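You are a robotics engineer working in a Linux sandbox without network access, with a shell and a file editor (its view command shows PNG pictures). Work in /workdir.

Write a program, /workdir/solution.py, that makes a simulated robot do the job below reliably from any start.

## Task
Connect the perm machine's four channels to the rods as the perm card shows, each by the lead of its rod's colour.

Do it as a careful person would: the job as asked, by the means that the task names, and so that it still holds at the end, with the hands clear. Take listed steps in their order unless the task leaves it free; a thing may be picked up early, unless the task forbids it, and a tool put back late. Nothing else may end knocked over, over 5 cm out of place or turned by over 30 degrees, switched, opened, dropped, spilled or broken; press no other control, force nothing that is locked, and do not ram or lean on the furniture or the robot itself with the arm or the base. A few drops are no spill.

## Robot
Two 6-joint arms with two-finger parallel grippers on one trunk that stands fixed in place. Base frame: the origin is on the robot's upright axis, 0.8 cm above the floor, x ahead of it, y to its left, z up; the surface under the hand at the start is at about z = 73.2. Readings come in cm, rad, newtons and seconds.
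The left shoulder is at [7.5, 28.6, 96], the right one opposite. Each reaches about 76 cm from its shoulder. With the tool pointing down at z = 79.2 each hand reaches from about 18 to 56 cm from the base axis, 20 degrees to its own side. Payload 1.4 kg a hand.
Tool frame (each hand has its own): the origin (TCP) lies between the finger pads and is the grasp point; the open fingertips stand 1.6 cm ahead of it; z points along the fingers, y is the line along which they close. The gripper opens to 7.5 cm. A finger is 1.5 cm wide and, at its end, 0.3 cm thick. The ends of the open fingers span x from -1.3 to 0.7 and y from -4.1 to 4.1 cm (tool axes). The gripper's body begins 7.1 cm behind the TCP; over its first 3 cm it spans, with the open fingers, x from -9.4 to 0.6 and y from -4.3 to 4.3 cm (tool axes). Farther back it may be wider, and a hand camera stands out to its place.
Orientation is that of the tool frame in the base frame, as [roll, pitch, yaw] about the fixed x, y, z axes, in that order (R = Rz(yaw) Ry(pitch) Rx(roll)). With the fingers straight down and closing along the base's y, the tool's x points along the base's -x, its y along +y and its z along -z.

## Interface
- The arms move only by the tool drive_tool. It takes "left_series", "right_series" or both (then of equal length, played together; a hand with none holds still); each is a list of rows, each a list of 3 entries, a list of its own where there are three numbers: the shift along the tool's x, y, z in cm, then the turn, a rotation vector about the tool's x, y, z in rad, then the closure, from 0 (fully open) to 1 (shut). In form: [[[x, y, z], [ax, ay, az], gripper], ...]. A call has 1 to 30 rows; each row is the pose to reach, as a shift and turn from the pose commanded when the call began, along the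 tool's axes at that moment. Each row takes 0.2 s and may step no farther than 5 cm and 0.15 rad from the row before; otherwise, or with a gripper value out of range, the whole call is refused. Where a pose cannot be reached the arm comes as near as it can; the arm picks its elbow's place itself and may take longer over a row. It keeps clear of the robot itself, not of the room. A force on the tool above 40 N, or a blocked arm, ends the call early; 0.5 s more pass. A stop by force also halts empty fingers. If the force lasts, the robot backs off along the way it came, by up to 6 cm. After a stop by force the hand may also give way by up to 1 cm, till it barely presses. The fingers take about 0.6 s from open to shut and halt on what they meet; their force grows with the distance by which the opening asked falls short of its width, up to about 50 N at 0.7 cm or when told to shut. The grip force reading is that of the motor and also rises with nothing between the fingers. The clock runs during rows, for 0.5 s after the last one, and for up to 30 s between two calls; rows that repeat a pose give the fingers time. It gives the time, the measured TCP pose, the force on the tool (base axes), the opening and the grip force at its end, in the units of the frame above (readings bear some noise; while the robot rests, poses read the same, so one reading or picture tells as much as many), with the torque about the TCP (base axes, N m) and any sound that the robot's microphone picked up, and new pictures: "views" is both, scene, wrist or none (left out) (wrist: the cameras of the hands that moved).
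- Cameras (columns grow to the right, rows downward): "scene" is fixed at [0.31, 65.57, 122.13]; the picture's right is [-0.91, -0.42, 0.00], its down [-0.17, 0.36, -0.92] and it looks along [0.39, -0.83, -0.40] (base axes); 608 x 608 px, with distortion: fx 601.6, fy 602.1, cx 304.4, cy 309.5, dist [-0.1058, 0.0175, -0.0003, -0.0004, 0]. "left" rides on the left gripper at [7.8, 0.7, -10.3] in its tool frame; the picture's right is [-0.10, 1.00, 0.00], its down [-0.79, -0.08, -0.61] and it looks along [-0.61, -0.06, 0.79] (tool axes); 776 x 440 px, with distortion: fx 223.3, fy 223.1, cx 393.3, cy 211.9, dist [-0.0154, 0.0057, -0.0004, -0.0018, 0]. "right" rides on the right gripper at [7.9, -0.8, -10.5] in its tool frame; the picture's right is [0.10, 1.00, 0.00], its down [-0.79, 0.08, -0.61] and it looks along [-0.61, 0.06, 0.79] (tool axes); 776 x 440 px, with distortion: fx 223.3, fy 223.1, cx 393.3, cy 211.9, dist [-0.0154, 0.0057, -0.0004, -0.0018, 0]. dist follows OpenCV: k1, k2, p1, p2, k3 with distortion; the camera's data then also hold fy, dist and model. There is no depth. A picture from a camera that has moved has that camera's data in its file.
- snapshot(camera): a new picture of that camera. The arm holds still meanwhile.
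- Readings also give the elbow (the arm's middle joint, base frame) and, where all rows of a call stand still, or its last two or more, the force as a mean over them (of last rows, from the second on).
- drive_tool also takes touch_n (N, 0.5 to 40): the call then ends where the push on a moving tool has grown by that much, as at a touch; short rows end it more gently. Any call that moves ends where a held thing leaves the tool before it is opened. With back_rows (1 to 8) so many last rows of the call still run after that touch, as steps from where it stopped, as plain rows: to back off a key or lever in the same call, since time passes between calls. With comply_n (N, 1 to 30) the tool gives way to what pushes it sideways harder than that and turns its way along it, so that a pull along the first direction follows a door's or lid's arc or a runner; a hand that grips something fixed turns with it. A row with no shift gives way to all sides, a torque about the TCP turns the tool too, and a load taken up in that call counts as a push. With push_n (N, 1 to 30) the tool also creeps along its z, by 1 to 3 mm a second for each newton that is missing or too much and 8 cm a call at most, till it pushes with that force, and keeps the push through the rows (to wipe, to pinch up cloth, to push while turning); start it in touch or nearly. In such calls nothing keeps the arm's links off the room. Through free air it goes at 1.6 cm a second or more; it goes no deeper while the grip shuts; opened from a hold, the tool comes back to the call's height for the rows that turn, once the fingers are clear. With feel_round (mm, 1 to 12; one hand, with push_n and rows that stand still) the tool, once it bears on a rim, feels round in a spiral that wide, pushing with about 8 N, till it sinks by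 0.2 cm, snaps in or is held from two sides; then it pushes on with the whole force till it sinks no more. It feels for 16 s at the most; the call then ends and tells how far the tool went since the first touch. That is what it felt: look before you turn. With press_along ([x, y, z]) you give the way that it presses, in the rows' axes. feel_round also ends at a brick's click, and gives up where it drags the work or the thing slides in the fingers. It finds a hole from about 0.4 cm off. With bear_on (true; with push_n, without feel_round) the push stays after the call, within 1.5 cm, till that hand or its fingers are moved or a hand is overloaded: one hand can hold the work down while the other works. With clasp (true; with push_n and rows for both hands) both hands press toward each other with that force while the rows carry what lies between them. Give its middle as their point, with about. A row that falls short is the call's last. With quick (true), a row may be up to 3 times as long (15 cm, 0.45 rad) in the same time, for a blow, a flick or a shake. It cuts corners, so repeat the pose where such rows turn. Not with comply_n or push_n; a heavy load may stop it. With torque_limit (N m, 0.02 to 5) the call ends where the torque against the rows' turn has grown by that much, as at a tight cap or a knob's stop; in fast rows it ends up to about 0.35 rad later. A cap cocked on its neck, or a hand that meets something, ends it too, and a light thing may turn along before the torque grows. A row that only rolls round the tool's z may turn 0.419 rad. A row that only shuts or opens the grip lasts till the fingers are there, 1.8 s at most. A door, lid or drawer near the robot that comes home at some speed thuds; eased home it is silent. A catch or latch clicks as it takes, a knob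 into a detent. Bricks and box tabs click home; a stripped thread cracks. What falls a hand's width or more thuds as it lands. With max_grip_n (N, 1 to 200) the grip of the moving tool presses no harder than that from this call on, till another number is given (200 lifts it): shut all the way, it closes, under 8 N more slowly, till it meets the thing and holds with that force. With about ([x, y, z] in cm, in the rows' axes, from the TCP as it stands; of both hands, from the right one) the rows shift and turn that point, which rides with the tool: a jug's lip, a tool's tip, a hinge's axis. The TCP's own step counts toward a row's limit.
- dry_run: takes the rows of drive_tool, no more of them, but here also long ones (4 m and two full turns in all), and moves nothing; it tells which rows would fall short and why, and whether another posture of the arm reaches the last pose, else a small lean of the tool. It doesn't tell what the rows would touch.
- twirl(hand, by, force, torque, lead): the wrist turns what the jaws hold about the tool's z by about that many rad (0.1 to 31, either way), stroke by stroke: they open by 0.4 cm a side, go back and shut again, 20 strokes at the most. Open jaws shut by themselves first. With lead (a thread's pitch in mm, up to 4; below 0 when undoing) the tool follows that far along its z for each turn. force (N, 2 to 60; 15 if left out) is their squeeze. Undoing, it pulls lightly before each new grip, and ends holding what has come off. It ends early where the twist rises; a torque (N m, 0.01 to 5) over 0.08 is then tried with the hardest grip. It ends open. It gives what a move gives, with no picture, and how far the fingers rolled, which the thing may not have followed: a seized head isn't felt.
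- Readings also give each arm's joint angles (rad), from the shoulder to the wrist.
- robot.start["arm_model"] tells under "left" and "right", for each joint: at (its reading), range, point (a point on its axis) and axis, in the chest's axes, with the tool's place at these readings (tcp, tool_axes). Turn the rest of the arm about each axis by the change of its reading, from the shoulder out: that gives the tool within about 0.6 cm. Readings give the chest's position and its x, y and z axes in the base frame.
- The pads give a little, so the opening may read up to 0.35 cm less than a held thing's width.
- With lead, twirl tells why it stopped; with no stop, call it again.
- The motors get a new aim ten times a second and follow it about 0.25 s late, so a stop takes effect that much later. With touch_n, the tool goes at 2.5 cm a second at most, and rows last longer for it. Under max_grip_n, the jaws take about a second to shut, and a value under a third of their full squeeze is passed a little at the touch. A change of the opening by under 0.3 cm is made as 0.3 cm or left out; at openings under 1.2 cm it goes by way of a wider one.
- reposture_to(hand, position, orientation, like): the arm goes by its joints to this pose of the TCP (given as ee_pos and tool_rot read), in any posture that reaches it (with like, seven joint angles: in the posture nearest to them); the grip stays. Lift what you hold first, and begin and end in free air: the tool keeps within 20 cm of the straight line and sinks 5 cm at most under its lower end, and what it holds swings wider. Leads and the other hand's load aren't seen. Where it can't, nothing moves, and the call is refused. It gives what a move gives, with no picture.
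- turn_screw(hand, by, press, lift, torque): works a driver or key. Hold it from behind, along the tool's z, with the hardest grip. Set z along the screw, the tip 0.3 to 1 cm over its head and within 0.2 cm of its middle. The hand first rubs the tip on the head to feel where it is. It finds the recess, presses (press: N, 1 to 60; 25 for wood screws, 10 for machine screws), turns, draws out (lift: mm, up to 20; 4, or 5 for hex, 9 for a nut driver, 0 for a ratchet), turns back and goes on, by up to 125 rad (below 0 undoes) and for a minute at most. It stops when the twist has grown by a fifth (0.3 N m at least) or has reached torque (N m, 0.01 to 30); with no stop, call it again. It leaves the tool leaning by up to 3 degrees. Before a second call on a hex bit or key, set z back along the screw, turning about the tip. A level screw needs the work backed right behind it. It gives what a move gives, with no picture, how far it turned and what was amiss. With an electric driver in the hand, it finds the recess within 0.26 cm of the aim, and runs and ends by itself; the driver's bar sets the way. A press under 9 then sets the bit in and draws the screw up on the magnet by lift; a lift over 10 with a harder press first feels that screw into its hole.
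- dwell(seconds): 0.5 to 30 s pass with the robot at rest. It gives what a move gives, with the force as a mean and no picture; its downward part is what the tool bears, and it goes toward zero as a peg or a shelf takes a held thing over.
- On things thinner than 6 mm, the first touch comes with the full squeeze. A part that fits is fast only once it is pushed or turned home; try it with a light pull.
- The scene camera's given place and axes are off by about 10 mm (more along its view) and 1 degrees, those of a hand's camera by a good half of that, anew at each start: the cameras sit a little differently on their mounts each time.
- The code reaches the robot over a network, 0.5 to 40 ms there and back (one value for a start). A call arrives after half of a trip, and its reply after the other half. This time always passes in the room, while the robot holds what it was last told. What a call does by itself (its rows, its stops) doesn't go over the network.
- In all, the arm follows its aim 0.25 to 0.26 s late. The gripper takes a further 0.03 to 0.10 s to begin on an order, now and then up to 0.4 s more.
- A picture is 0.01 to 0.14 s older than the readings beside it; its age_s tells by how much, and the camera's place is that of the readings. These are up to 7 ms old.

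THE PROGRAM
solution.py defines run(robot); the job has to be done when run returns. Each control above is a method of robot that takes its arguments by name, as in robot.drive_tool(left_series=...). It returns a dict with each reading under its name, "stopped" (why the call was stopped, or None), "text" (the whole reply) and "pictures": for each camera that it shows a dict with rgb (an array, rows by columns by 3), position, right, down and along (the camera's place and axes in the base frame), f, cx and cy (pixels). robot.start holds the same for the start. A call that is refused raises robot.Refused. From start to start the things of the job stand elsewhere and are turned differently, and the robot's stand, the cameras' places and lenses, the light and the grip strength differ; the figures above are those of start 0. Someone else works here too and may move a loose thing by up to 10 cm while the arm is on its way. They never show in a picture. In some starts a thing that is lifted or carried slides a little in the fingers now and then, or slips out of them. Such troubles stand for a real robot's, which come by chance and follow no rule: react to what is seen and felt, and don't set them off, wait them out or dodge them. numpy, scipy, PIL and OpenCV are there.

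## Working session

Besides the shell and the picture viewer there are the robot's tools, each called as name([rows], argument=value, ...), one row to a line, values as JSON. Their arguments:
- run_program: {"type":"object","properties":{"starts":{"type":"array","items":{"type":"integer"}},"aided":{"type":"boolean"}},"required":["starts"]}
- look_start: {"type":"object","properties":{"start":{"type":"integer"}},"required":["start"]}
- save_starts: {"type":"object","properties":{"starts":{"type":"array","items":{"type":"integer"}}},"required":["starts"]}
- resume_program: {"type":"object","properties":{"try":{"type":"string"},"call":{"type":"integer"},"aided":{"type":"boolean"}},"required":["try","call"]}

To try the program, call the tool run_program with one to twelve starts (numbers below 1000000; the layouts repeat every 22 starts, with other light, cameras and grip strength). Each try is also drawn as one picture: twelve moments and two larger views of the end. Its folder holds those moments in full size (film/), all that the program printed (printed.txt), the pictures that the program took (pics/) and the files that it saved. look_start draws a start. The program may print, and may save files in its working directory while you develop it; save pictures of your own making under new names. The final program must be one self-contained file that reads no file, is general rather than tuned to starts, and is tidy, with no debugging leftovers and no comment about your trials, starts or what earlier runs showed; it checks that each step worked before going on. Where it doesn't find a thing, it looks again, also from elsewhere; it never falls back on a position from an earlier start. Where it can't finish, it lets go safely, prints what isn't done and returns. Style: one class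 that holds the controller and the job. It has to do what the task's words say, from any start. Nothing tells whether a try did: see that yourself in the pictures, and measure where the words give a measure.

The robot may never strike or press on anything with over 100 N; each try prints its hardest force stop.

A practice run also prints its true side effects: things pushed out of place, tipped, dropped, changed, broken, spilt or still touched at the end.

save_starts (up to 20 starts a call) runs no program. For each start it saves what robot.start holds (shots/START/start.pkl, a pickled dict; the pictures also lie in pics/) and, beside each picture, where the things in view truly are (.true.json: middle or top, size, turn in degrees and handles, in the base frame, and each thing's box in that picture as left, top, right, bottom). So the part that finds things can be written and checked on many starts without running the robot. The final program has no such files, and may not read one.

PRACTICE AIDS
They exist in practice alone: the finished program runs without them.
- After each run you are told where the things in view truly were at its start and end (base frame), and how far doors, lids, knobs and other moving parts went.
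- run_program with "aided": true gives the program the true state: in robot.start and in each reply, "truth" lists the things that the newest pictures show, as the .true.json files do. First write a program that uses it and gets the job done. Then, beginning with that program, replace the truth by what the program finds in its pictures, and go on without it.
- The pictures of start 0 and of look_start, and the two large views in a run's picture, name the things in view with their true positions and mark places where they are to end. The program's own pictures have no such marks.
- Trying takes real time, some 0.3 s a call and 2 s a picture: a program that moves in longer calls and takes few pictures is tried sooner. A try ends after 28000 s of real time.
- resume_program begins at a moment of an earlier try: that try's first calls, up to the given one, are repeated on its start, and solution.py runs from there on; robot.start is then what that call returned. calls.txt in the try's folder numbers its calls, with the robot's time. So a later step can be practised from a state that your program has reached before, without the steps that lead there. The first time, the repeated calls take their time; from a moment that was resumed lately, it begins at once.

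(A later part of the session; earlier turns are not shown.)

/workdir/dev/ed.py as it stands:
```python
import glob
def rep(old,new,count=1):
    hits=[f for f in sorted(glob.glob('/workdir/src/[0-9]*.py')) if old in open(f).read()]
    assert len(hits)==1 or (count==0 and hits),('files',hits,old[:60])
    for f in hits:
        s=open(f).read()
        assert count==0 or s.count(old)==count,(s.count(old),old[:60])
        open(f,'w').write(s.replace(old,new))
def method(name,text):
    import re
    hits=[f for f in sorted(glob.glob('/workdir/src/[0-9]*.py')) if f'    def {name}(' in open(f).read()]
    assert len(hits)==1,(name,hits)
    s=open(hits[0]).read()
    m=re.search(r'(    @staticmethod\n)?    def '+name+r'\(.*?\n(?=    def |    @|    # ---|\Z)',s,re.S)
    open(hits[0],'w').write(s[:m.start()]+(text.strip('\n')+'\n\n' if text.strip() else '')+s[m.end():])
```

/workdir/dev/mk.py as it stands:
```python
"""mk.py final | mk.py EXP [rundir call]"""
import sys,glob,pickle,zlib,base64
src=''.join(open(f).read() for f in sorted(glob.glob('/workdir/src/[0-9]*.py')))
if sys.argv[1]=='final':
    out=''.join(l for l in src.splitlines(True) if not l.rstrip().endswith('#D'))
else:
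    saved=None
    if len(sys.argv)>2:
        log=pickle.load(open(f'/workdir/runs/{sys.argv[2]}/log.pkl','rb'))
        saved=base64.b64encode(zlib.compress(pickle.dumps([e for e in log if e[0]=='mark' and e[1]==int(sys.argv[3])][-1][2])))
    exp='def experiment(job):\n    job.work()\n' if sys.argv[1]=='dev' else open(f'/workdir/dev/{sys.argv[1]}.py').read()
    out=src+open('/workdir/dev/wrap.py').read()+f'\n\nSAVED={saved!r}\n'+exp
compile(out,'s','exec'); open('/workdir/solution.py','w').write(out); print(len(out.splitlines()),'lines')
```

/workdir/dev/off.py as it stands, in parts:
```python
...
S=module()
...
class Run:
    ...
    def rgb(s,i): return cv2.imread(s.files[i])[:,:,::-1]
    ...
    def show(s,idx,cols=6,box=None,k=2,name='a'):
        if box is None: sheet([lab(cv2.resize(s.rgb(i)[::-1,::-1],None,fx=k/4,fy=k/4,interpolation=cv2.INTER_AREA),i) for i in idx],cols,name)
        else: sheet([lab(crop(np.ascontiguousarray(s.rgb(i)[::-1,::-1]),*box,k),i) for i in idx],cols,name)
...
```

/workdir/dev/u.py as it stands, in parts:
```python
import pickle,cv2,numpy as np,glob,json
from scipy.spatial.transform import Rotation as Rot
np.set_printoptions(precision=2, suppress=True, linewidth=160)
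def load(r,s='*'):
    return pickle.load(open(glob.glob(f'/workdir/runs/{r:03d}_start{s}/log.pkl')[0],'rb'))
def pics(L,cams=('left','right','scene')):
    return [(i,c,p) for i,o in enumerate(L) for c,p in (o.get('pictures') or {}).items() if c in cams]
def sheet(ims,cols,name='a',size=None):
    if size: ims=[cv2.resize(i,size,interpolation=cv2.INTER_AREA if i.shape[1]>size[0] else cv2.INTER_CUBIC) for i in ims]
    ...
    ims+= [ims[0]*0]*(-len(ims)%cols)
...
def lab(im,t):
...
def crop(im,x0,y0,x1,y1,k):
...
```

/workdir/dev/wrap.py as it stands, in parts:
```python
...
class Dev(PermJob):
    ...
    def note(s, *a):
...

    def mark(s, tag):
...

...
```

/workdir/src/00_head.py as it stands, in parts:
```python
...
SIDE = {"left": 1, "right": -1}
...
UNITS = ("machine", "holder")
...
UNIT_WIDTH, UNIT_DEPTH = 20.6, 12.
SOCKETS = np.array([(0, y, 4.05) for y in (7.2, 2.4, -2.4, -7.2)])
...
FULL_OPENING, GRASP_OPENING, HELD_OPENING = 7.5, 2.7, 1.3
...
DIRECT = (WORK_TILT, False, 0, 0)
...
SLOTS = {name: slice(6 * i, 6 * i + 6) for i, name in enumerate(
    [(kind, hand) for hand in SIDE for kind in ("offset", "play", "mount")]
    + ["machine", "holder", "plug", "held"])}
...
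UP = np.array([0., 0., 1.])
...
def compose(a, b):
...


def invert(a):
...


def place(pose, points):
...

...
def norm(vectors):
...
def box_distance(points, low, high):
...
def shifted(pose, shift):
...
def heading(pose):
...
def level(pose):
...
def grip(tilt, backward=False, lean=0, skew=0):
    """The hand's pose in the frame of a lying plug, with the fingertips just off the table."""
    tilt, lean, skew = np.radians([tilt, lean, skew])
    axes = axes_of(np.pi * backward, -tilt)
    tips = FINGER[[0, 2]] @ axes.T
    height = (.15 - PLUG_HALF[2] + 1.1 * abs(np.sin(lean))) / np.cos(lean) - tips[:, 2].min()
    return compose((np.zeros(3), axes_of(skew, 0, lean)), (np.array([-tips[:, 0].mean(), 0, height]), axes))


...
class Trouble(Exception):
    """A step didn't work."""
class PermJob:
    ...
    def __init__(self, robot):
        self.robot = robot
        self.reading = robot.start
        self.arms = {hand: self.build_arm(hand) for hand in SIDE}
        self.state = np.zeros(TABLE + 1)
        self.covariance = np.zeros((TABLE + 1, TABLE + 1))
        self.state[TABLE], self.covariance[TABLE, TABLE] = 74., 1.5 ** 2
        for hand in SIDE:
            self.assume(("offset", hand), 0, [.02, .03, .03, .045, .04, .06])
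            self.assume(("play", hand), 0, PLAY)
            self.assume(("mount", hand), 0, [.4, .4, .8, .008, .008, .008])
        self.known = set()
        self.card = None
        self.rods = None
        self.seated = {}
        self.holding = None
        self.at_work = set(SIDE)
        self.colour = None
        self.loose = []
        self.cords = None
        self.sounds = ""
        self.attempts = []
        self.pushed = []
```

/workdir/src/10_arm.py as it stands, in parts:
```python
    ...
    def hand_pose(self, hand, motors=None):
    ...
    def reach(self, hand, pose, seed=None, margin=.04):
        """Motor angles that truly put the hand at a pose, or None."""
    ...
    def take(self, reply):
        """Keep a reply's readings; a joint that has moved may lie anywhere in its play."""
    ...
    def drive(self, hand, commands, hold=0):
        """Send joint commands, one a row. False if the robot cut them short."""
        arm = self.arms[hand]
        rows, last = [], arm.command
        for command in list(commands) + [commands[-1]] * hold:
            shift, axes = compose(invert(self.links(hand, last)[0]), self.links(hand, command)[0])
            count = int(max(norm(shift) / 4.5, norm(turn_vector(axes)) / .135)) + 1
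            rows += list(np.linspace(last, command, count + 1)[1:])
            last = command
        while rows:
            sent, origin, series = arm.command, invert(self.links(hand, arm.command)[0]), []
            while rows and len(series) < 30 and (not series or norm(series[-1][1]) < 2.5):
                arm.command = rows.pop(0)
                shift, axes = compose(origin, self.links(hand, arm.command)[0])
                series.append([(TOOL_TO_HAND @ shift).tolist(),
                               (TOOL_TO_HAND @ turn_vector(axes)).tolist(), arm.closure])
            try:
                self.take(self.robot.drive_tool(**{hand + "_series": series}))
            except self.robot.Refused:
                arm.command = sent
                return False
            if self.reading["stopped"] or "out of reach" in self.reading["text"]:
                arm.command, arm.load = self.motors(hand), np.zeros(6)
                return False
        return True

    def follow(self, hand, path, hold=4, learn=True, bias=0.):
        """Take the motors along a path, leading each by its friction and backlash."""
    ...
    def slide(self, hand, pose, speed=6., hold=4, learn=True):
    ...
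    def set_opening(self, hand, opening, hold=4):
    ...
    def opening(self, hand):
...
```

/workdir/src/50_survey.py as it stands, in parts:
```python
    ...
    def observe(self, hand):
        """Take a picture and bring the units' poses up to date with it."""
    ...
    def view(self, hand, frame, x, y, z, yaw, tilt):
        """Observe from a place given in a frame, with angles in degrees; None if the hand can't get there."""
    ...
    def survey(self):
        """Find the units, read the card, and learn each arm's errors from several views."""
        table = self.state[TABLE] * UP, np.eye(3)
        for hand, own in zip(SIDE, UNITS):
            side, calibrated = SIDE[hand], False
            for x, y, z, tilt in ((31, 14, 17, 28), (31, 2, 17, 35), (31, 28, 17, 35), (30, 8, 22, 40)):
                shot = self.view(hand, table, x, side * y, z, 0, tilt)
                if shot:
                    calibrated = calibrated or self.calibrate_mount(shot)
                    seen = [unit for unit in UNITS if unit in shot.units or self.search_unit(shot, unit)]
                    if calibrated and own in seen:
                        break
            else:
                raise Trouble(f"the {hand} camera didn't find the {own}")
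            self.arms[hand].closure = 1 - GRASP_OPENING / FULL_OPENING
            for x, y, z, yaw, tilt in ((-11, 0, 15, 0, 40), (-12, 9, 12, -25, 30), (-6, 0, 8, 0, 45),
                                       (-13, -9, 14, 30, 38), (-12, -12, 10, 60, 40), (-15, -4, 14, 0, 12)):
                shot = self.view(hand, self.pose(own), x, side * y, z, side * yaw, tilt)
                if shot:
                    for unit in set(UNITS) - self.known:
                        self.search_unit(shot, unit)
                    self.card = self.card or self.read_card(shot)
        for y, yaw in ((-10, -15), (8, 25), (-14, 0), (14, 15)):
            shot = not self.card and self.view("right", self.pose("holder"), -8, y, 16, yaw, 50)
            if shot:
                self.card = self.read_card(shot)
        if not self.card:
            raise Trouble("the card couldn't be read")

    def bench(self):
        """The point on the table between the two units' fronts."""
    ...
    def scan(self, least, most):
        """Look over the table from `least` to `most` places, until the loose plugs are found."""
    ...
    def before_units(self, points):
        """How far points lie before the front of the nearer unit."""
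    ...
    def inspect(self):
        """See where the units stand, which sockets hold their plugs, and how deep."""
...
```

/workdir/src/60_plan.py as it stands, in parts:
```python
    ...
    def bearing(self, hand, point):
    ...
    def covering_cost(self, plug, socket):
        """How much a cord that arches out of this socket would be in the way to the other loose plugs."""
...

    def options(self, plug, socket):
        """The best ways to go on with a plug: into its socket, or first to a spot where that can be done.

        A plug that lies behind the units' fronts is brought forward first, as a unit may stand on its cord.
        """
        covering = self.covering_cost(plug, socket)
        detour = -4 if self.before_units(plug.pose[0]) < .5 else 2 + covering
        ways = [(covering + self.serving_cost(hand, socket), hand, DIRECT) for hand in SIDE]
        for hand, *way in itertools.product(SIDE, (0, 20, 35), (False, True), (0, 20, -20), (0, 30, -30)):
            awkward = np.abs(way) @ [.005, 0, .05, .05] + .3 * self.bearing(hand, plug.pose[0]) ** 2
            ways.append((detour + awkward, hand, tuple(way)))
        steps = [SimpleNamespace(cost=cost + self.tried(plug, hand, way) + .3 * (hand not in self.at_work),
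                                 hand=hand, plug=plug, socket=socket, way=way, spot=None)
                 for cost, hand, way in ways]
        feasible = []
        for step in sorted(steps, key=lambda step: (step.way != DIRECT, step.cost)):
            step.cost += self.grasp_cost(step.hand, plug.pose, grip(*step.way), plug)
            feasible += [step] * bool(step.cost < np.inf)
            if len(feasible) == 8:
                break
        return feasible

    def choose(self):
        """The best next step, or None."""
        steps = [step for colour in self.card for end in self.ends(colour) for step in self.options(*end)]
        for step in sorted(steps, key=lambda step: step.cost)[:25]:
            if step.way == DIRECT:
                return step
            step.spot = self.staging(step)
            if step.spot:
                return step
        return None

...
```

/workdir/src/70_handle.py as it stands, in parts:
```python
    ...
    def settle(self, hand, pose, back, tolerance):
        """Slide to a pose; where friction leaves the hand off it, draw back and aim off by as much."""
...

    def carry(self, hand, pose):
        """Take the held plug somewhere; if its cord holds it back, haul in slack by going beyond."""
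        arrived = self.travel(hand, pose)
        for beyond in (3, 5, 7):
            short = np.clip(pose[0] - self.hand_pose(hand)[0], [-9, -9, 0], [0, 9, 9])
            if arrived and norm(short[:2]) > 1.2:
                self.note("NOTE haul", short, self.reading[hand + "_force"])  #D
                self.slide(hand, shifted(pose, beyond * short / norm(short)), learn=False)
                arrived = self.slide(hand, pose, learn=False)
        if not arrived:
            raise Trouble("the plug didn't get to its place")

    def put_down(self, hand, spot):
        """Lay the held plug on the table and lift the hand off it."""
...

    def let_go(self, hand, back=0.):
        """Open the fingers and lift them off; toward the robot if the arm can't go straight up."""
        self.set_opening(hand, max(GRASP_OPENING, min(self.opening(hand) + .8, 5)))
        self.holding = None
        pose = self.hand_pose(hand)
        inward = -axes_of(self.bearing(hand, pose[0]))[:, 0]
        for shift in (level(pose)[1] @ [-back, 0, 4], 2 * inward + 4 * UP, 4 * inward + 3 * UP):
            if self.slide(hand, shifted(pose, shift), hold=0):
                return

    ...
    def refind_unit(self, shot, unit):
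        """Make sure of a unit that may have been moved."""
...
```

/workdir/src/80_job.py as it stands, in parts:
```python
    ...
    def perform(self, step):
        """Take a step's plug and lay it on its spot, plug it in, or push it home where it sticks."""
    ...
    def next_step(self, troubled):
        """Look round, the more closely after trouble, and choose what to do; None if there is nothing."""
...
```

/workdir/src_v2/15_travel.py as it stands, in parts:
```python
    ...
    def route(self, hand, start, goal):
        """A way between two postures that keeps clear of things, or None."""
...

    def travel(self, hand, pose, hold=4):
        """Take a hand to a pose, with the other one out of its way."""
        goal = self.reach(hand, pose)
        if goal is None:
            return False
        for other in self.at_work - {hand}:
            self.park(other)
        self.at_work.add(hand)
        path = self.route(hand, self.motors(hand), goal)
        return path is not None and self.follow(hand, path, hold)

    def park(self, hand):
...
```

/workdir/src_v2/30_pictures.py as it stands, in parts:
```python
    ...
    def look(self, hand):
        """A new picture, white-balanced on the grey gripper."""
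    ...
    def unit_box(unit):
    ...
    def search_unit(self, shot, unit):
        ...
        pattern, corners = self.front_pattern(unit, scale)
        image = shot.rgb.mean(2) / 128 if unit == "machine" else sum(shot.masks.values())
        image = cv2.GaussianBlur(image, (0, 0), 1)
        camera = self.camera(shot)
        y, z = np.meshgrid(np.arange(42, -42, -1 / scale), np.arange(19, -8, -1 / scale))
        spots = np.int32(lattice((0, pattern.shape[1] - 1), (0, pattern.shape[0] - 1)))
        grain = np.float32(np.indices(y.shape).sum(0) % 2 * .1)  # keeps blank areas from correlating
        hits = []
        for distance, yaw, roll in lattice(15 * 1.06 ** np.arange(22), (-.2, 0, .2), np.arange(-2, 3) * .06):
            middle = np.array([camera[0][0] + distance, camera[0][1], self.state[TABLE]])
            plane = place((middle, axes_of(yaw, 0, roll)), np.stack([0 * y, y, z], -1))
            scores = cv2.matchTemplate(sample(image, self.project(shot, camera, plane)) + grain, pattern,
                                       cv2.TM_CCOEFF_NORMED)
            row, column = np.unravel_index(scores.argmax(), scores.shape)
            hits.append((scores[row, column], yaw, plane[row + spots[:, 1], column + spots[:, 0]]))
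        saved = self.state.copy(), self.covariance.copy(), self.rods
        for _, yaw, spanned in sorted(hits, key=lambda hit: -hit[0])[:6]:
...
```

View /workdir/v/a.png

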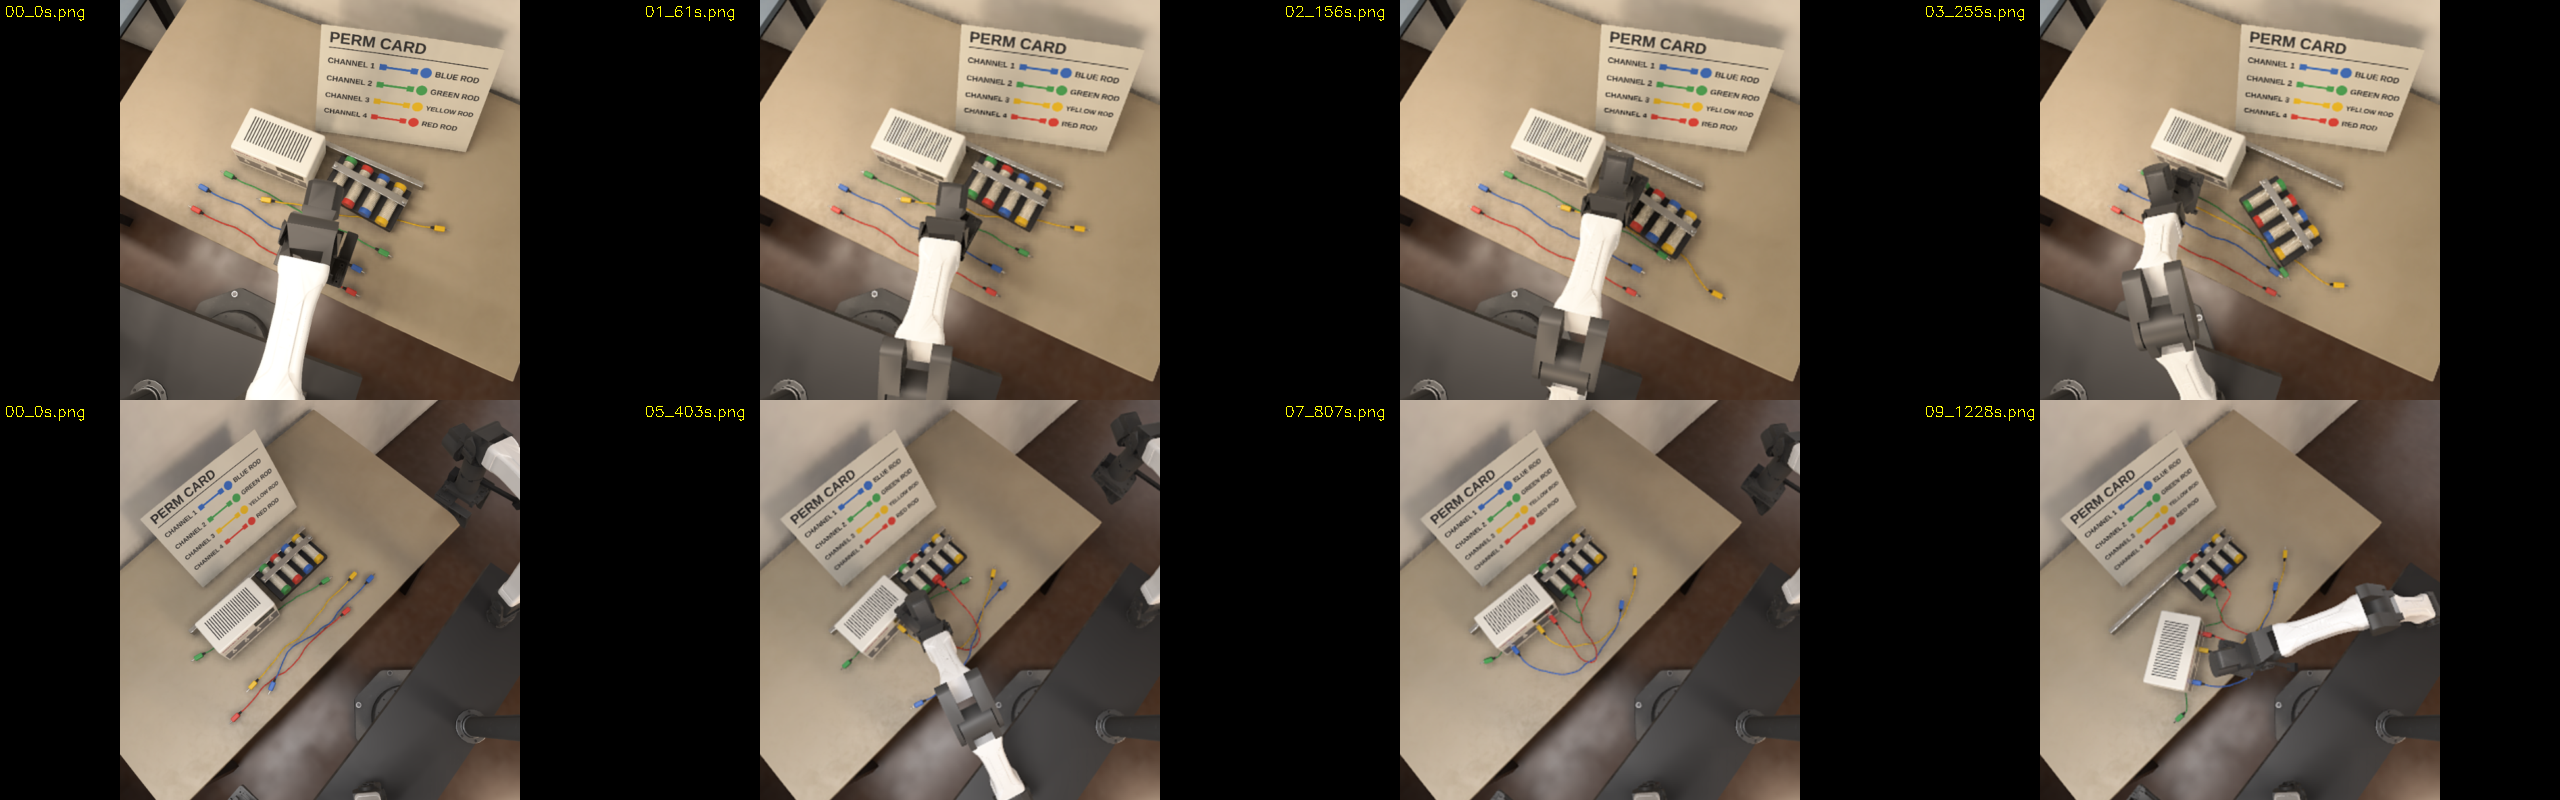

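```bash
cd /workdir/dev; grep -h "^\[c\(4[5-9]\|5[0-8]\) " ../runs/013_start21/notes.txt | cut -c1-150; for st in 13 21; do grep -B6 "didn't shut" ../runs/013_start$st/notes.txt | grep "width\|finger place" | head -10 | cut -c1-80 | paste - - ; done; python - <<'E'
from off import *
r=Run(13,21); q=Run(13,13)
box=(290,170,490,340)
f=lambda r,i: lab(crop(np.ascontiguousarray(r.rgb(i)[::-1,::-1]),*box,2),i)
sheet([f(r,i) for i in (21,22,23,114,125,169)]+[f(q,19),f(q,20)],4)
E
```

```text
[c45 p20 107s] hover [ 0.68  0.05 -0.25] 20.31
[c47 p21 110s] hover [0.2  0.49 0.  ] 1.71
[c47 p21 110s] finger place 0.00 0
[c49 p22 112s] plug 56 0.86 3.00 [69.6  30.76  0.38  1.19 -0.02  0.01]
[c50 p22 115s] settle [ 0.11 -0.05  0.36]
[c52 p22 118s] settle [-0.07  0.18  0.18]
[c54 p22 121s] settle [ 0.08 -0.05  0.27]
[c55 p22 123s] width 1.26 55.00
[c57 p23 126s] held 59 0.46 1.45 [-0.55 -0.05 -1.94  0.    0.4  -0.01] 1.26
[c57 p23 126s] HELD again 54 0.74 17.24 [-0.61 -0.09 -2.41 -0.    0.59 -0.  ] 1.26
[c58 p23 129s] STOP stopped in row 9 (left hand): the held thing left the tool; the commanded pose is now the measured one []
[c58 p23 129s] TROUBLE the plug didn't get to its place
[c53 p19 122s] finger place 0.19 0.30	[c61 p20 136s] width 0.00 38.40
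[c256 p94 536s] finger place 0.01 -0.40	[c264 p95 550s] width 0.00 38.40
[c368 p130 844s] finger place 0.06 -0.40	[c376 p131 858s] width 0.00 35.90
[c487 p172 1124s] finger place 0.00 0	[c495 p173 1138s] width 0.00 38.80
[c551 p198 1338s] finger place 0.00 0	[c559 p199 1355s] width 0.00 38.80
[c321 p113 668s] finger place 0.34 -0.40	[c329 p114 684s] width 0.00 38.00
[c358 p124 766s] finger place 0.01 0	[c366 p125 784s] width 0.00 42.30
[c461 p156 1041s] finger place 0.00 0	[c469 p157 1054s] width 0.00 42.10
[c511 p168 1161s] finger place 0.00 0	[c519 p169 1175s] width 0.00 42.90
```

View /workdir/v/a.png

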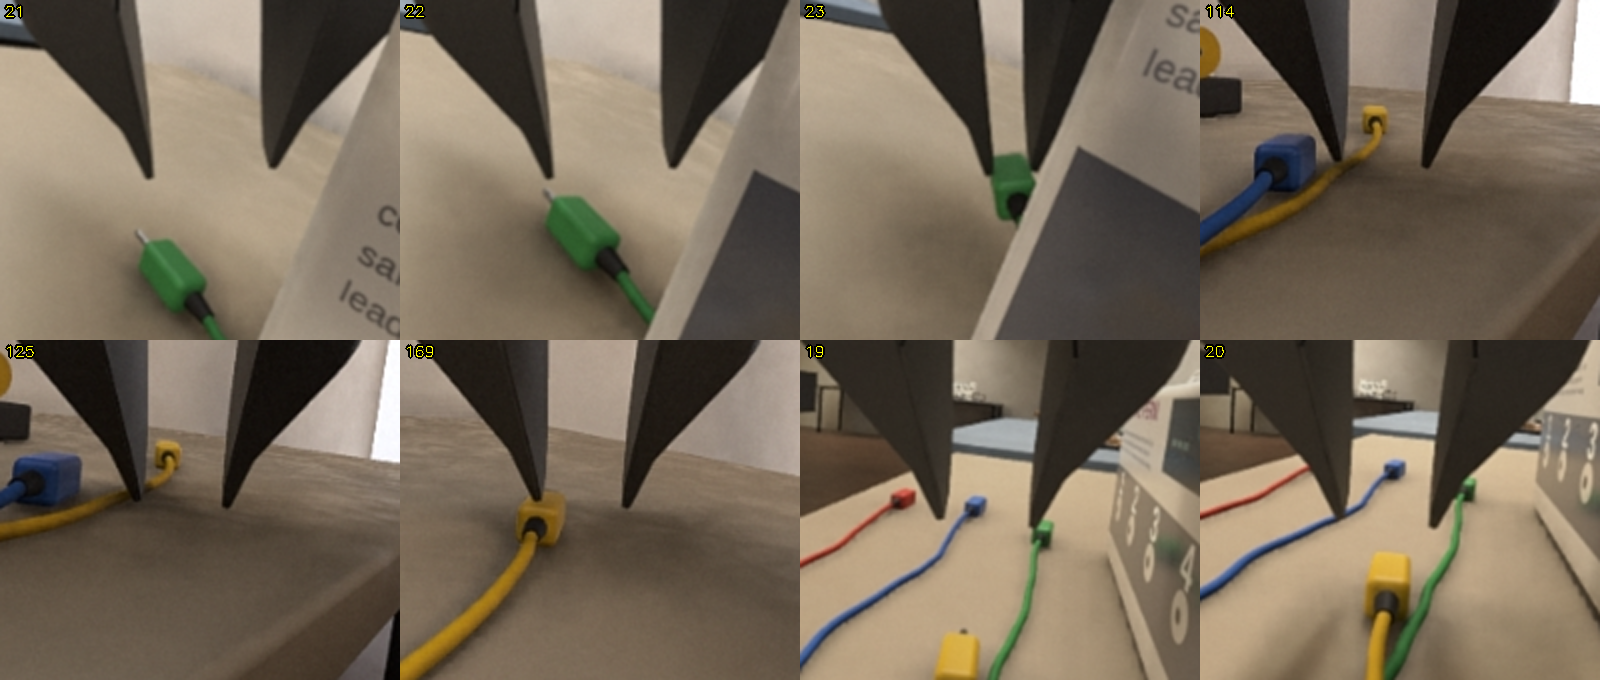

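```bash
cd /workdir/dev; grep -h "^\[c\(32[0-9]\|35[89]\|36[0-6]\|51[1-9]\) " ../runs/013_start21/notes.txt | cut -c1-130; grep -h "^\[c\(5[0-9]\|6[01]\) " ../runs/013_start13/notes.txt | cut -c1-160;  python - <<'E'
from off import *
r=Run(13,21)
r.show([112,113,114,168],cols=2,k=3)
E
```

```text
[c321 p113 668s] hover [-0.18 -0.03  0.19] -2.37
[c321 p113 668s] finger place 0.34 -0.40
[c323 p114 670s] plug 28 0.68 1.57 [43.32 -8.53  0.95 -1.09  0.01 -0.04]
[c324 p114 673s] settle [ 1.26 -2.9  -0.37]
[c326 p114 678s] settle [ 1.31 -2.63 -0.33]
[c328 p114 682s] settle [ 1.01 -2.17 -0.37]
[c329 p114 684s] width 0.00 38.00
[c329 p114 684s] TROUBLE the fingers didn't shut on the plug alone
[c358 p124 766s] hover [-0.13 -0.13  0.07] 0.96
[c358 p124 766s] finger place 0.01 0
[c360 p125 769s] plug 28 0.64 3.85 [43.8  -8.77  0.95 -1.11  0.01 -0.03]
[c361 p125 772s] settle [ 1.5  -4.02 -0.27]
[c363 p125 777s] settle [ 1.47 -3.95 -0.22]
[c365 p125 782s] settle [ 1.48 -3.89 -0.18]
[c366 p125 784s] width 0.00 42.30
[c366 p125 784s] TROUBLE the fingers didn't shut on the plug alone
[c511 p168 1161s] hover [-0.22 -0.08 -0.12] 1.58
[c511 p168 1161s] finger place 0.00 0
[c513 p169 1163s] plug 24 1.00 8.69 [ 48.66 -26.55   0.58  -0.88  -0.02   0.01]
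[c514 p169 1166s] settle [ 0.25  0.35 -0.08]
[c516 p169 1169s] settle [-0.49 -1.25 -0.07]
[c518 p169 1174s] settle [1.06 1.53 1.16]
[c519 p169 1175s] width 0.00 42.90
[c519 p169 1175s] TROUBLE the fingers didn't shut on the plug alone
[c51 p18 114s] scan 1 r(34.6,-34.8,-97) b(40.6,-34.1,-98) g(46.1,-39.1,-104) y(49.1,-11.3,93) y(41.3,-55.3,-90) r(40.5,11.4,83) g(52.4,6.6,80) b(46.8,12.0,81) [
[c51 p18 114s] STEP ('yellow', 'right', (45, False, 0, 0)) ('machine', 2) 1.58 [ 49.13 -11.31  74.24] None
[c53 p19 122s] hover [-0.09  0.04  0.08] 0.85
[c53 p19 122s] finger place 0.19 0.30
[c55 p20 124s] plug 33 1.00 0.38 [ 49.02 -11.36   0.63   1.63  -0.01  -0.01]
[c56 p20 127s] settle [0.01 0.22 2.11]
[c58 p20 130s] settle [0.14 0.14 2.06]
[c60 p20 134s] settle [0.14 0.09 1.99]
[c61 p20 136s] width 0.00 38.40
[c61 p20 136s] TROUBLE the fingers didn't shut on the plug alone
```

View /workdir/v/a.png

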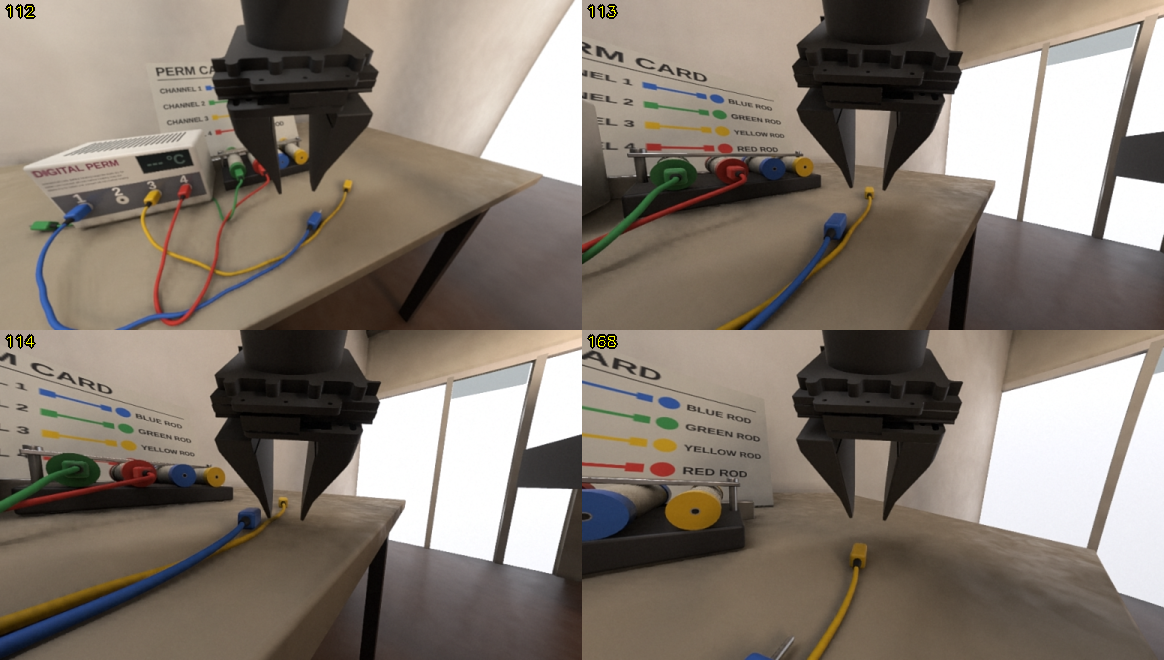

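```bash
cd /workdir/dev; python - <<'E'
from off import *
r=Run(13,21)
for e in r.moves:
    if e[1] in (253,254,255,256,257,318,320,322,324,326,328,357,359,361,510,512,514,516,518):
        q=np.array(e[2]['right_joint angles'])[S.JOINTS]
        print(e[1],q,e[3]['right'][0],e[3]['right'][1]*100,e[2]['right_force'])
        if e[1]==255: print(e[2]['text'][:300])
E
```

```text
253 [ 0.35  0.95  1.12  0.96  1.17 -1.85] [ 0.35  0.96  1.15  1.02  1.22 -1.83] [ 0.34 -0.84  1.01 -0.35  0.5   0.68] [-7.4, -0.6, -0.1]
254 [ 0.34  0.99  1.16  0.89  1.17 -1.85] [ 0.33  1.    1.22  0.94  1.22 -1.83] [ 0.34 -0.84  1.01 -0.35  0.5   0.68] [1.9, 2.8, 1.1]
255 [ 0.34  0.98  1.16  0.89  1.16 -1.85] [ 0.33  1.    1.22  0.94  1.22 -1.83] [ 0.34 -0.93  1.17 -0.35  0.66  0.68] [-1.2, 0.4, -0.4]
time_s: 524.9
left_ee_pos: [26.57, 50.17, 99.49]
left_tool_rot: [3.137, 0.124, -3.065]
left_force: [3.3, 2.6, 0.3]
left_mean force: [3.78, 2.06, 1.21]
left_moment: [0.07, -0.01, 0.08]
left_width: 2.72
left_finger_force: 0.0
left_joint angles: [-0.724, 0.099, 0.0, 1.646, 1.293, 1.499, -0.644]
left_el
256 [ 0.31  0.84  1.33  0.87  1.16 -1.88] [ 0.35  0.89  1.09  1.01  1.17 -1.85] [ 0.34 -0.93  1.17 -0.35  0.66  0.68] [4.4, 1.4, -2.3]
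257 [0.62 0.53 1.57 0.88 1.59 0.41] [0.65 0.6  1.34 1.02 1.61 0.45] [ 0.34 -0.93  1.17 -0.35  0.66  0.68] [5.7, 2.2, -0.3]
318 [-0.78  0.11  1.72  1.15  1.44 -0.84] [-0.69  0.08  1.67  1.21  1.43 -0.75] [ 0.35 -0.61  1.01 -0.03  0.46  0.68] [4.7, -2.2, 2.5]
320 [0.76 0.78 1.52 0.96 2.29 1.83] [0.78 0.88 1.26 1.12 2.31 1.85] [ 0.35 -0.61  1.01 -0.03  0.46  0.68] [-3.0, -6.1, 1.3]
322 [0.76 0.87 1.52 0.93 2.29 1.89] [0.78 0.96 1.26 1.1  2.28 1.91] [ 0.51 -0.45  0.85 -0.03  0.48  0.76] [-3.0, -5.8, 1.1]
324 [0.78 0.89 1.51 0.93 2.33 1.88] [0.79 1.01 1.27 1.06 2.28 1.88] [ 0.51 -0.29  0.69  0.13  0.48  0.75] [-4.7, -5.0, 8.7]
326 [0.78 0.91 1.47 0.96 2.33 1.88] [0.79 1.02 1.23 1.08 2.28 1.88] [ 0.51 -0.13  0.53  0.29  0.48  0.75] [-4.4, -4.8, 6.5]
328 [0.78 0.92 1.45 0.97 2.32 1.9 ] [0.79 1.03 1.19 1.11 2.28 1.9 ] [0.51 0.03 0.37 0.45 0.48 0.75] [-4.5, -5.3, 6.1]
357 [0.75 0.83 1.43 1.08 2.28 1.89] [0.77 0.95 1.15 1.25 2.3  1.92] [ 0.83  0.99 -0.59  1.41  0.44  1.02] [-2.5, -5.1, 1.0]
359 [0.76 0.9  1.49 0.98 2.29 1.86] [0.78 1.   1.23 1.11 2.3  1.87] [ 0.91  1.15 -0.75  1.57  0.4   1.05] [-4.3, -6.7, 3.8]
361 [0.77 0.94 1.45 1.02 2.33 1.89] [0.78 1.05 1.21 1.09 2.28 1.92] [ 0.91  1.31 -0.91  1.57  0.4   1.21] [-6.5, -5.7, 10.6]
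510 [0.32 0.56 1.91 0.27 2.25 1.01] [0.33 0.57 1.92 0.26 2.27 1.01] [ 0.46  1.29 -2.03  2.14  1.15  0.07] [0.2, -1.1, 2.7]
512 [0.32 0.62 1.97 0.13 2.25 0.95] [0.31 0.65 1.99 0.08 2.24 0.95] [ 0.43  1.13 -2.11  2.09  1.14 -0.06] [-2.2, 2.2, 8.3]
514 [0.32 0.69 1.93 0.08 2.25 0.97] [0.32 0.71 1.91 0.04 2.24 0.99] [ 0.43  0.97 -1.97  1.93  1.14  0.1 ] [-8.1, -2.3, 7.2]
516 [0.32 0.66 1.98 0.1  2.25 0.97] [0.32 0.7  1.99 0.03 2.24 0.98] [ 0.43  0.81 -1.97  1.77  1.14  0.26] [-5.8, 1.7, 12.6]
518 [0.33 0.67 1.94 0.01 2.29 0.99] [0.33 0.71 1.97 0.04 2.24 0.98] [ 0.43  0.84 -1.97  1.61  1.14  0.26] [0.6, 1.3, 9.1]
```

```bash
cd /workdir/dev; python - <<'E'
from off import *
import re
for rr,st in ((13,21),(13,13)):
  r=Run(rr,st)
  for e in r.moves:
    if 'out of reach' in e[2]['text'] or e[2]['stopped']:
        print(st,e[1],[l[:420] for l in e[2]['text'].split('\n') if not re.match('left_|right_|chest|time',l)], [k for k in e[2] if not re.match('left_|right_|chest|time',k)], e[2]['right_force'], e[2]['left_force'])
        print([l[:500] for l in e[2]['text'].split('\n') if 'reach' in l and re.match('left_|right_',l)])
E
```

```text
21 58 ["left joints allow a turn about the tool's z of: [2.618, -1.396]", 'stopped in row 9 (left hand): the held thing left the tool; the commanded pose is now the measured one'] ['stopped', 'text', "left joints allow a turn about the tool's z of", 'stopped in row 9 (left hand)'] [0.0, -0.8, -1.0] [0.8, 0.2, 0.5]
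[]
21 255 ["right hand out of reach, approached as far as the arm can: row 1 (row 1: the arm can't take that pose from this posture; short by 0.0 cm and 0.122 rad)", "right joints allow a turn about the tool's z of: [1.396, -0.175]"] ['stopped', 'text', 'right hand out of reach, approached as far as the arm can', "right joints allow a turn about the tool's z of"] [-1.2, 0.4, -0.4] [3.3, 2.6, 0.3]
[]
21 421 ["right joints allow a turn about the tool's z of: [0.175, -4.014]", 'stops so far: 1, the hardest at 40 N', 'stopped in row 3 (right hand): the force on the tool passed its limit at 40 N (the readings are from after the stop); the commanded pose is now the measured one'] ['stopped', 'text', "right joints allow a turn about the tool's z of", 'stops so far', 'stopped in row 3 (right hand)'] [0.1, 1.9, 2.6] [0.8, 0.2, 0.0]
[]
13 313 ["right joints allow a turn about the tool's z of: [1.571, -2.618]", 'stops so far: 1, the hardest at 40 N', 'stopped in row 10 (right hand): the force on the tool passed its limit at 40 N (the readings are from after the stop); the commanded pose is now the measured one'] ['stopped', 'text', "right joints allow a turn about the tool's z of", 'stops so far', 'stopped in row 10 (right hand)'] [-6.2, -2.1, 7.0] [-0.3, -0.1, 0.1]
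[]
13 435 ["right joints allow a turn about the tool's z of: [1.745, -2.443]", 'stops so far: 2, the hardest at 60 N', 'stopped in row 8 (right hand): the force on the tool passed its limit at 60 N (the readings are from after the stop); the commanded pose is now the measured one'] ['stopped', 'text', "right joints allow a turn about the tool's z of", 'stops so far', 'stopped in row 8 (right hand)'] [-3.8, 0.8, 4.3] [0.3, 0.9, 0.1]
[]
13 436 ["right joints allow a turn about the tool's z of: [1.571, -2.618]", 'stops so far: 3, the hardest at 69 N', 'stopped in row 11 (right hand): the force on the tool passed its limit at 69 N (the readings are from after the stop); the commanded pose is now the measured one'] ['stopped', 'text', "right joints allow a turn about the tool's z of", 'stops so far', 'stopped in row 11 (right hand)'] [-3.6, -0.4, 2.0] [0.4, 0.8, 0.2]
[]
13 437 ["right joints allow a turn about the tool's z of: [1.745, -2.443]", 'stops so far: 4, the hardest at 69 N', 'stopped in row 8 (right hand): the force on the tool passed its limit at 63 N (the readings are from after the stop); the commanded pose is now the measured one'] ['stopped', 'text', "right joints allow a turn about the tool's z of", 'stops so far', 'stopped in row 8 (right hand)'] [-0.5, -0.4, 0.2] [-0.4, 0.1, -0.4]
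[]
13 979 ["right joints allow a turn about the tool's z of: [1.396, -2.793]", 'stops so far: 5, the hardest at 69 N', 'stopped in row 2 (right hand): the force on the tool passed its limit at 40 N (the readings are from after the stop); the commanded pose is now the measured one'] ['stopped', 'text', "right joints allow a turn about the tool's z of", 'stops so far', 'stopped in row 2 (right hand)'] [-2.6, -0.3, 3.4] [0.6, 0.0, 0.1]
[]
```

```bash
cd /workdir/dev; cat > e5.py <<'E'
from ed import *
rep('''            if self.reading["stopped"] or "out of reach" in self.reading["text"]:
''','''            if self.reading["stopped"]:
''')
rep('''        path = self.route(hand, self.motors(hand), goal)
        return path is not None and self.follow(hand, path, hold)
''','''        for _ in range(2):
            path = self.route(hand, self.motors(hand), goal)
            if path is None or not self.follow(hand, path):
                return False
            if self.holding == hand or norm(self.hand_pose(hand)[0] - pose[0]) < 2:
                return True
            self.relax(hand)
        return False

    def relax(self, hand):
        """Make the pose where a hand is its commanded one."""
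        self.note("NOTE relax", self.arms[hand].command - self.motors(hand))  #D
        motors, reading = self.motors(hand), self.reading
        with suppress(self.robot.Refused):
            self.take(self.robot.reposture_to(hand=hand, position=reading[hand + "_ee_pos"],
                                              orientation=reading[hand + "_tool_rot"],
                                              like=reading[hand + "_joint angles"]))
            self.arms[hand].command = motors
''')
rep('def travel(self, hand, pose, hold=4):','def travel(self, hand, pose):')
rep('(-.2, 0, .2), np.arange(-2, 3) * .06)','np.arange(-2, 3) * .24, np.arange(-2, 3) * .06)')
rep('1.1 * abs(np.sin(lean))','.5 * abs(np.sin(lean))')
rep('''        self.known = set()
''','''        self.known = set()
        self.homes = {}
''')
rep('''            raise Trouble("the card couldn't be read")
''','''            raise Trouble("the card couldn't be read")
        self.homes = {unit: level(self.pose(unit)) for unit in UNITS}
''')
rep('''    def options(self, plug, socket):''','''    def pinned(self, plug, unit):
        """Whether a plug lies beside a unit that stands on its cord."""
        ends = [place(invert(self.pose(unit)), end.pose[0]) for end, _ in self.ends(plug.colour)]
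        cord = np.linspace(ends[0], ends[-1], 60)
        return self.before_units(plug.pose[0]) < 1 and box_distance(cord, *self.unit_box(unit)[[0, -1]]).min() < .3

    def options(self, plug, socket):''')
rep('''        A plug that lies behind the units' fronts is brought forward first, as a unit may stand on its cord.
''','''        A cord on which a unit stands is freed before all else.
''')
rep('''        covering = self.covering_cost(plug, socket)
        detour = -4 if self.before_units(plug.pose[0]) < .5 else 2 + covering
''','''        covering, pinned = self.covering_cost(plug, socket), self.pinned(plug, socket[0])
        detour = -8 if pinned else 2 + covering
''')
rep('''way=way, spot=None)
                 for''','''way=way, spot=None, pinned=pinned)
                 for''')
rep('if step.way == DIRECT:','if step.way == DIRECT or step.pinned:')
rep('def carry(self, hand, pose):','def carry(self, hand, pose, hauls=(2.5,)):')
rep('for beyond in (3, 5, 7):','for beyond in hauls:')
rep('''    def let_go(self''','''    def draw_forward(self, hand, unit):
        """Draw the held plug's cord out before the place of the unit on it, which may ride along."""
        pose, home = self.hand_pose(hand), self.homes[unit]
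        beside = place(invert(home), place(pose, self.pose("held")[0]))[1]
        free = abs(beside) - UNIT_WIDTH / 2
        self.carry(hand, (place(home, [-free - 2, np.sign(beside) * (UNIT_WIDTH / 2 + 3), 4]), level(pose)[1]), (3, 4))
        self.note("NOTE drawn", free, place(invert(home), self.hand_pose(hand)[0]))  #D
        self.slide(hand, shifted(self.hand_pose(hand), [1, 0, -.5]), learn=False)
        self.let_go(hand)

    def stray(self, unit):
        """How far a unit has been dragged from its place, and the outer socket at that end."""
        ends = SOCKETS[[0, -1]]
        moved = place(invert(self.homes[unit]), place(self.pose(unit), ends)) - ends
        distances = np.hypot(np.minimum(moved[:, 0], 0), .7 * moved[:, 1])
        return distances.max(), ends[distances.argmax()]

    def put_back(self, unit):
        """Slide a dragged unit back with its front raised, so that it leaves any cord under it behind.

        The holder is taken by an outer rod's cap; the machine is pushed high up with the fingertips.
        """
        end, pushed = self.stray(unit)[1], unit == "machine"
        hold = shifted(grip(*DIRECT), end + [-1.5, 0, 5]) if pushed else shifted(grip(35), end + [1, 0, 0])
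        goal = compose(self.homes[unit], shifted(hold, [3.5 * pushed, 0, 0]))
        hands = [hand for hand in SIDE if self.reach(hand, goal) is not None]
        hand = min(hands, key=lambda hand: abs(self.bearing(hand, goal[0])), default="right")
        self.arms[hand].closure = 1 - (1 if pushed else 4.5) / FULL_OPENING
        if not self.travel(hand, compose(level(self.pose(unit)), shifted(hold, [-2, 0, 3]))):
            raise Trouble(f"the hand can't get to the {unit}")
        if not self.refind_unit(self.observe(hand), unit):
            raise Trouble(f"the {unit} doesn't show")
        self.mark("at unit")  #D
        start = compose(level(self.pose(unit)), hold)
        self.settle(hand, start, 2 * UP, .45)
        self.set_opening(hand, 1 if pushed else 2.6)
        for pose, lift in ((start, 3 * (not pushed)), (goal, 3), (goal, 0)):
            self.slide(hand, shifted(pose, lift * UP), 2.5, learn=False)
            self.note("put back", self.hand_pose(hand)[0] - pose[0], self.reading[hand + "_force"], self.opening(hand), self.look(hand) and "")  #D
        self.let_go(hand, 5 * pushed)

    def let_go(self''')
rep('''            if step.spot:
                return self.put_down(hand, step.spot)
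''','''            if step.pinned:
                return self.draw_forward(hand, socket[0])
            if step.spot:
                return self.put_down(hand, step.spot)
''')
E
python e5.py; cat > x4.py <<'E'
def experiment(job):
    job.survey()
    job.mark('surveyed')
    step=job.next_step(False)
    job.perform(step)
    for k in range(3):
        job.inspect()
        job.mark('inspected')
        for u in UNITS: job.note('NOTE unit',u,job.state[SLOTS[u]],job.homes[u][0],heading(job.homes[u]),job.stray(u))
        todo=[u for u in UNITS if job.stray(u)[0]>2]
        if k==2 or not todo: break
        job.put_back(todo[0])
    job.scan(3,3)
    h=min(job.at_work); q=job.motors(h); job.relax(h); job.note('after relax',(job.motors(h)-q)*100)
    for y in (10,-10):
        job.view(h,(job.bench(),np.eye(3)),-15,y,15,y,20); job.note('miss',job.hand_pose(h)[0]-job.bench())
E
python mk.py x4
```

```text
1661 lines
```

run_program(starts=[21,13])

```text
start 21: the program ran to its end; ended at 235 s after 99 calls; force stops 0; side effects: none; picture: runs/014_start21/film.png
truly, at the start (base frame, cm): red lead middle [45.5, 16.1, 75.2]; red plug middle [47.9, 39.2, 75.6], turned 174.0 degrees; red plug middle [42.5, -7.0, 75.6], turned 171.0 degrees; blue lead middle [45.6, 2.9, 75.2]; blue plug middle [45.4, 25.5, 75.6], turned -164.0 degrees; blue plug middle [43.1, -20.2, 75.6], turned 177.0 degrees; yellow lead middle [49.2, 5.6, 75.2]; yellow plug middle [50.1, 28.9, 75.6], turned 177.0 degrees; yellow plug middle [48.1, -17.7, 75.6], turned 177.0 degrees; green lead middle [61.5, 11.2, 75.2]; green plug middle [69.0, 33.2, 75.7], turned 161.0 degrees; green plug middle [53.8, -10.8, 75.6], turned 162.0 degrees
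truly, at the end (base frame, cm): red lead middle [45.5, 16.1, 75.2]; red plug middle [47.9, 39.2, 75.6], turned 174.0 degrees; red plug middle [42.5, -7.0, 75.6], turned 171.0 degrees; blue lead middle [45.6, 2.9, 75.2]; blue plug middle [45.4, 25.5, 75.6], turned -164.0 degrees; blue plug middle [43.1, -20.2, 75.6], turned 177.0 degrees; yellow lead middle [49.2, 5.6, 75.2]; yellow plug middle [50.1, 28.9, 75.6], turned 177.0 degrees; yellow plug middle [48.1, -17.7, 75.6], turned 177.0 degrees; green lead middle [60.1, 11.2, 75.2]; green plug middle [58.6, 32.3, 75.9], turned 166.0 degrees; green plug middle [53.9, -10.7, 75.6], turned 156.0 degrees; perm rod holder middle [65.3, -7.5, 78.3], turned -96.0 degrees; perm machine middle [64.7, 17.1, 80.9], turned -95.0 degrees

start 13: the program ran to its end; ended at 207 s after 97 calls; force stops 0; side effects: none; picture: runs/014_start13/film.png
truly, at the start (base frame, cm): red lead middle [37.3, -12.5, 75.0]; red plug middle [40.5, 10.5, 75.4], turned 172.0 degrees; red plug middle [33.8, -35.6, 75.4], turned 172.0 degrees; blue lead middle [43.4, -12.0, 75.0]; blue plug middle [46.8, 11.0, 75.4], turned 171.0 degrees; blue plug middle [39.8, -35.0, 75.4], turned 171.0 degrees; yellow lead middle [52.9, -29.3, 75.0]; yellow plug middle [49.1, -6.4, 75.4], turned -170.0 degrees; yellow plug middle [56.6, -52.3, 75.4], turned -170.0 degrees; green lead middle [49.3, -17.3, 75.0]; green plug middle [52.4, 5.8, 75.4], turned 172.0 degrees; green plug middle [45.9, -40.3, 75.4], turned 172.0 degrees; perm rod holder middle [59.2, -30.9, 78.2], turned -101.0 degrees; perm machine middle [62.0, -6.4, 80.6], turned -94.0 degrees
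truly, at the end (base frame, cm): red lead middle [37.3, -12.5, 75.0]; red plug middle [40.5, 10.5, 75.4], turned 172.0 degrees; red plug middle [33.8, -35.6, 75.4], turned 172.0 degrees; blue lead middle [43.4, -12.0, 75.0]; blue plug middle [46.8, 11.0, 75.4], turned 171.0 degrees; blue plug middle [39.8, -35.0, 75.4], turned 171.0 degrees; yellow lead middle [50.8, -27.9, 75.2]; yellow plug middle [49.2, -7.0, 75.4], turned -168.0 degrees; yellow plug middle [39.8, -39.6, 75.8], turned 146.0 degrees; green lead middle [49.2, -18.1, 75.0]; green plug middle [52.3, 5.0, 75.4], turned 172.0 degrees; green plug middle [45.6, -41.2, 75.4], turned 172.0 degrees; perm rod holder middle [56.7, -30.3, 78.2], turned -104.0 degrees; perm machine middle [62.0, -6.4, 80.6], turned -94.0 degrees
```

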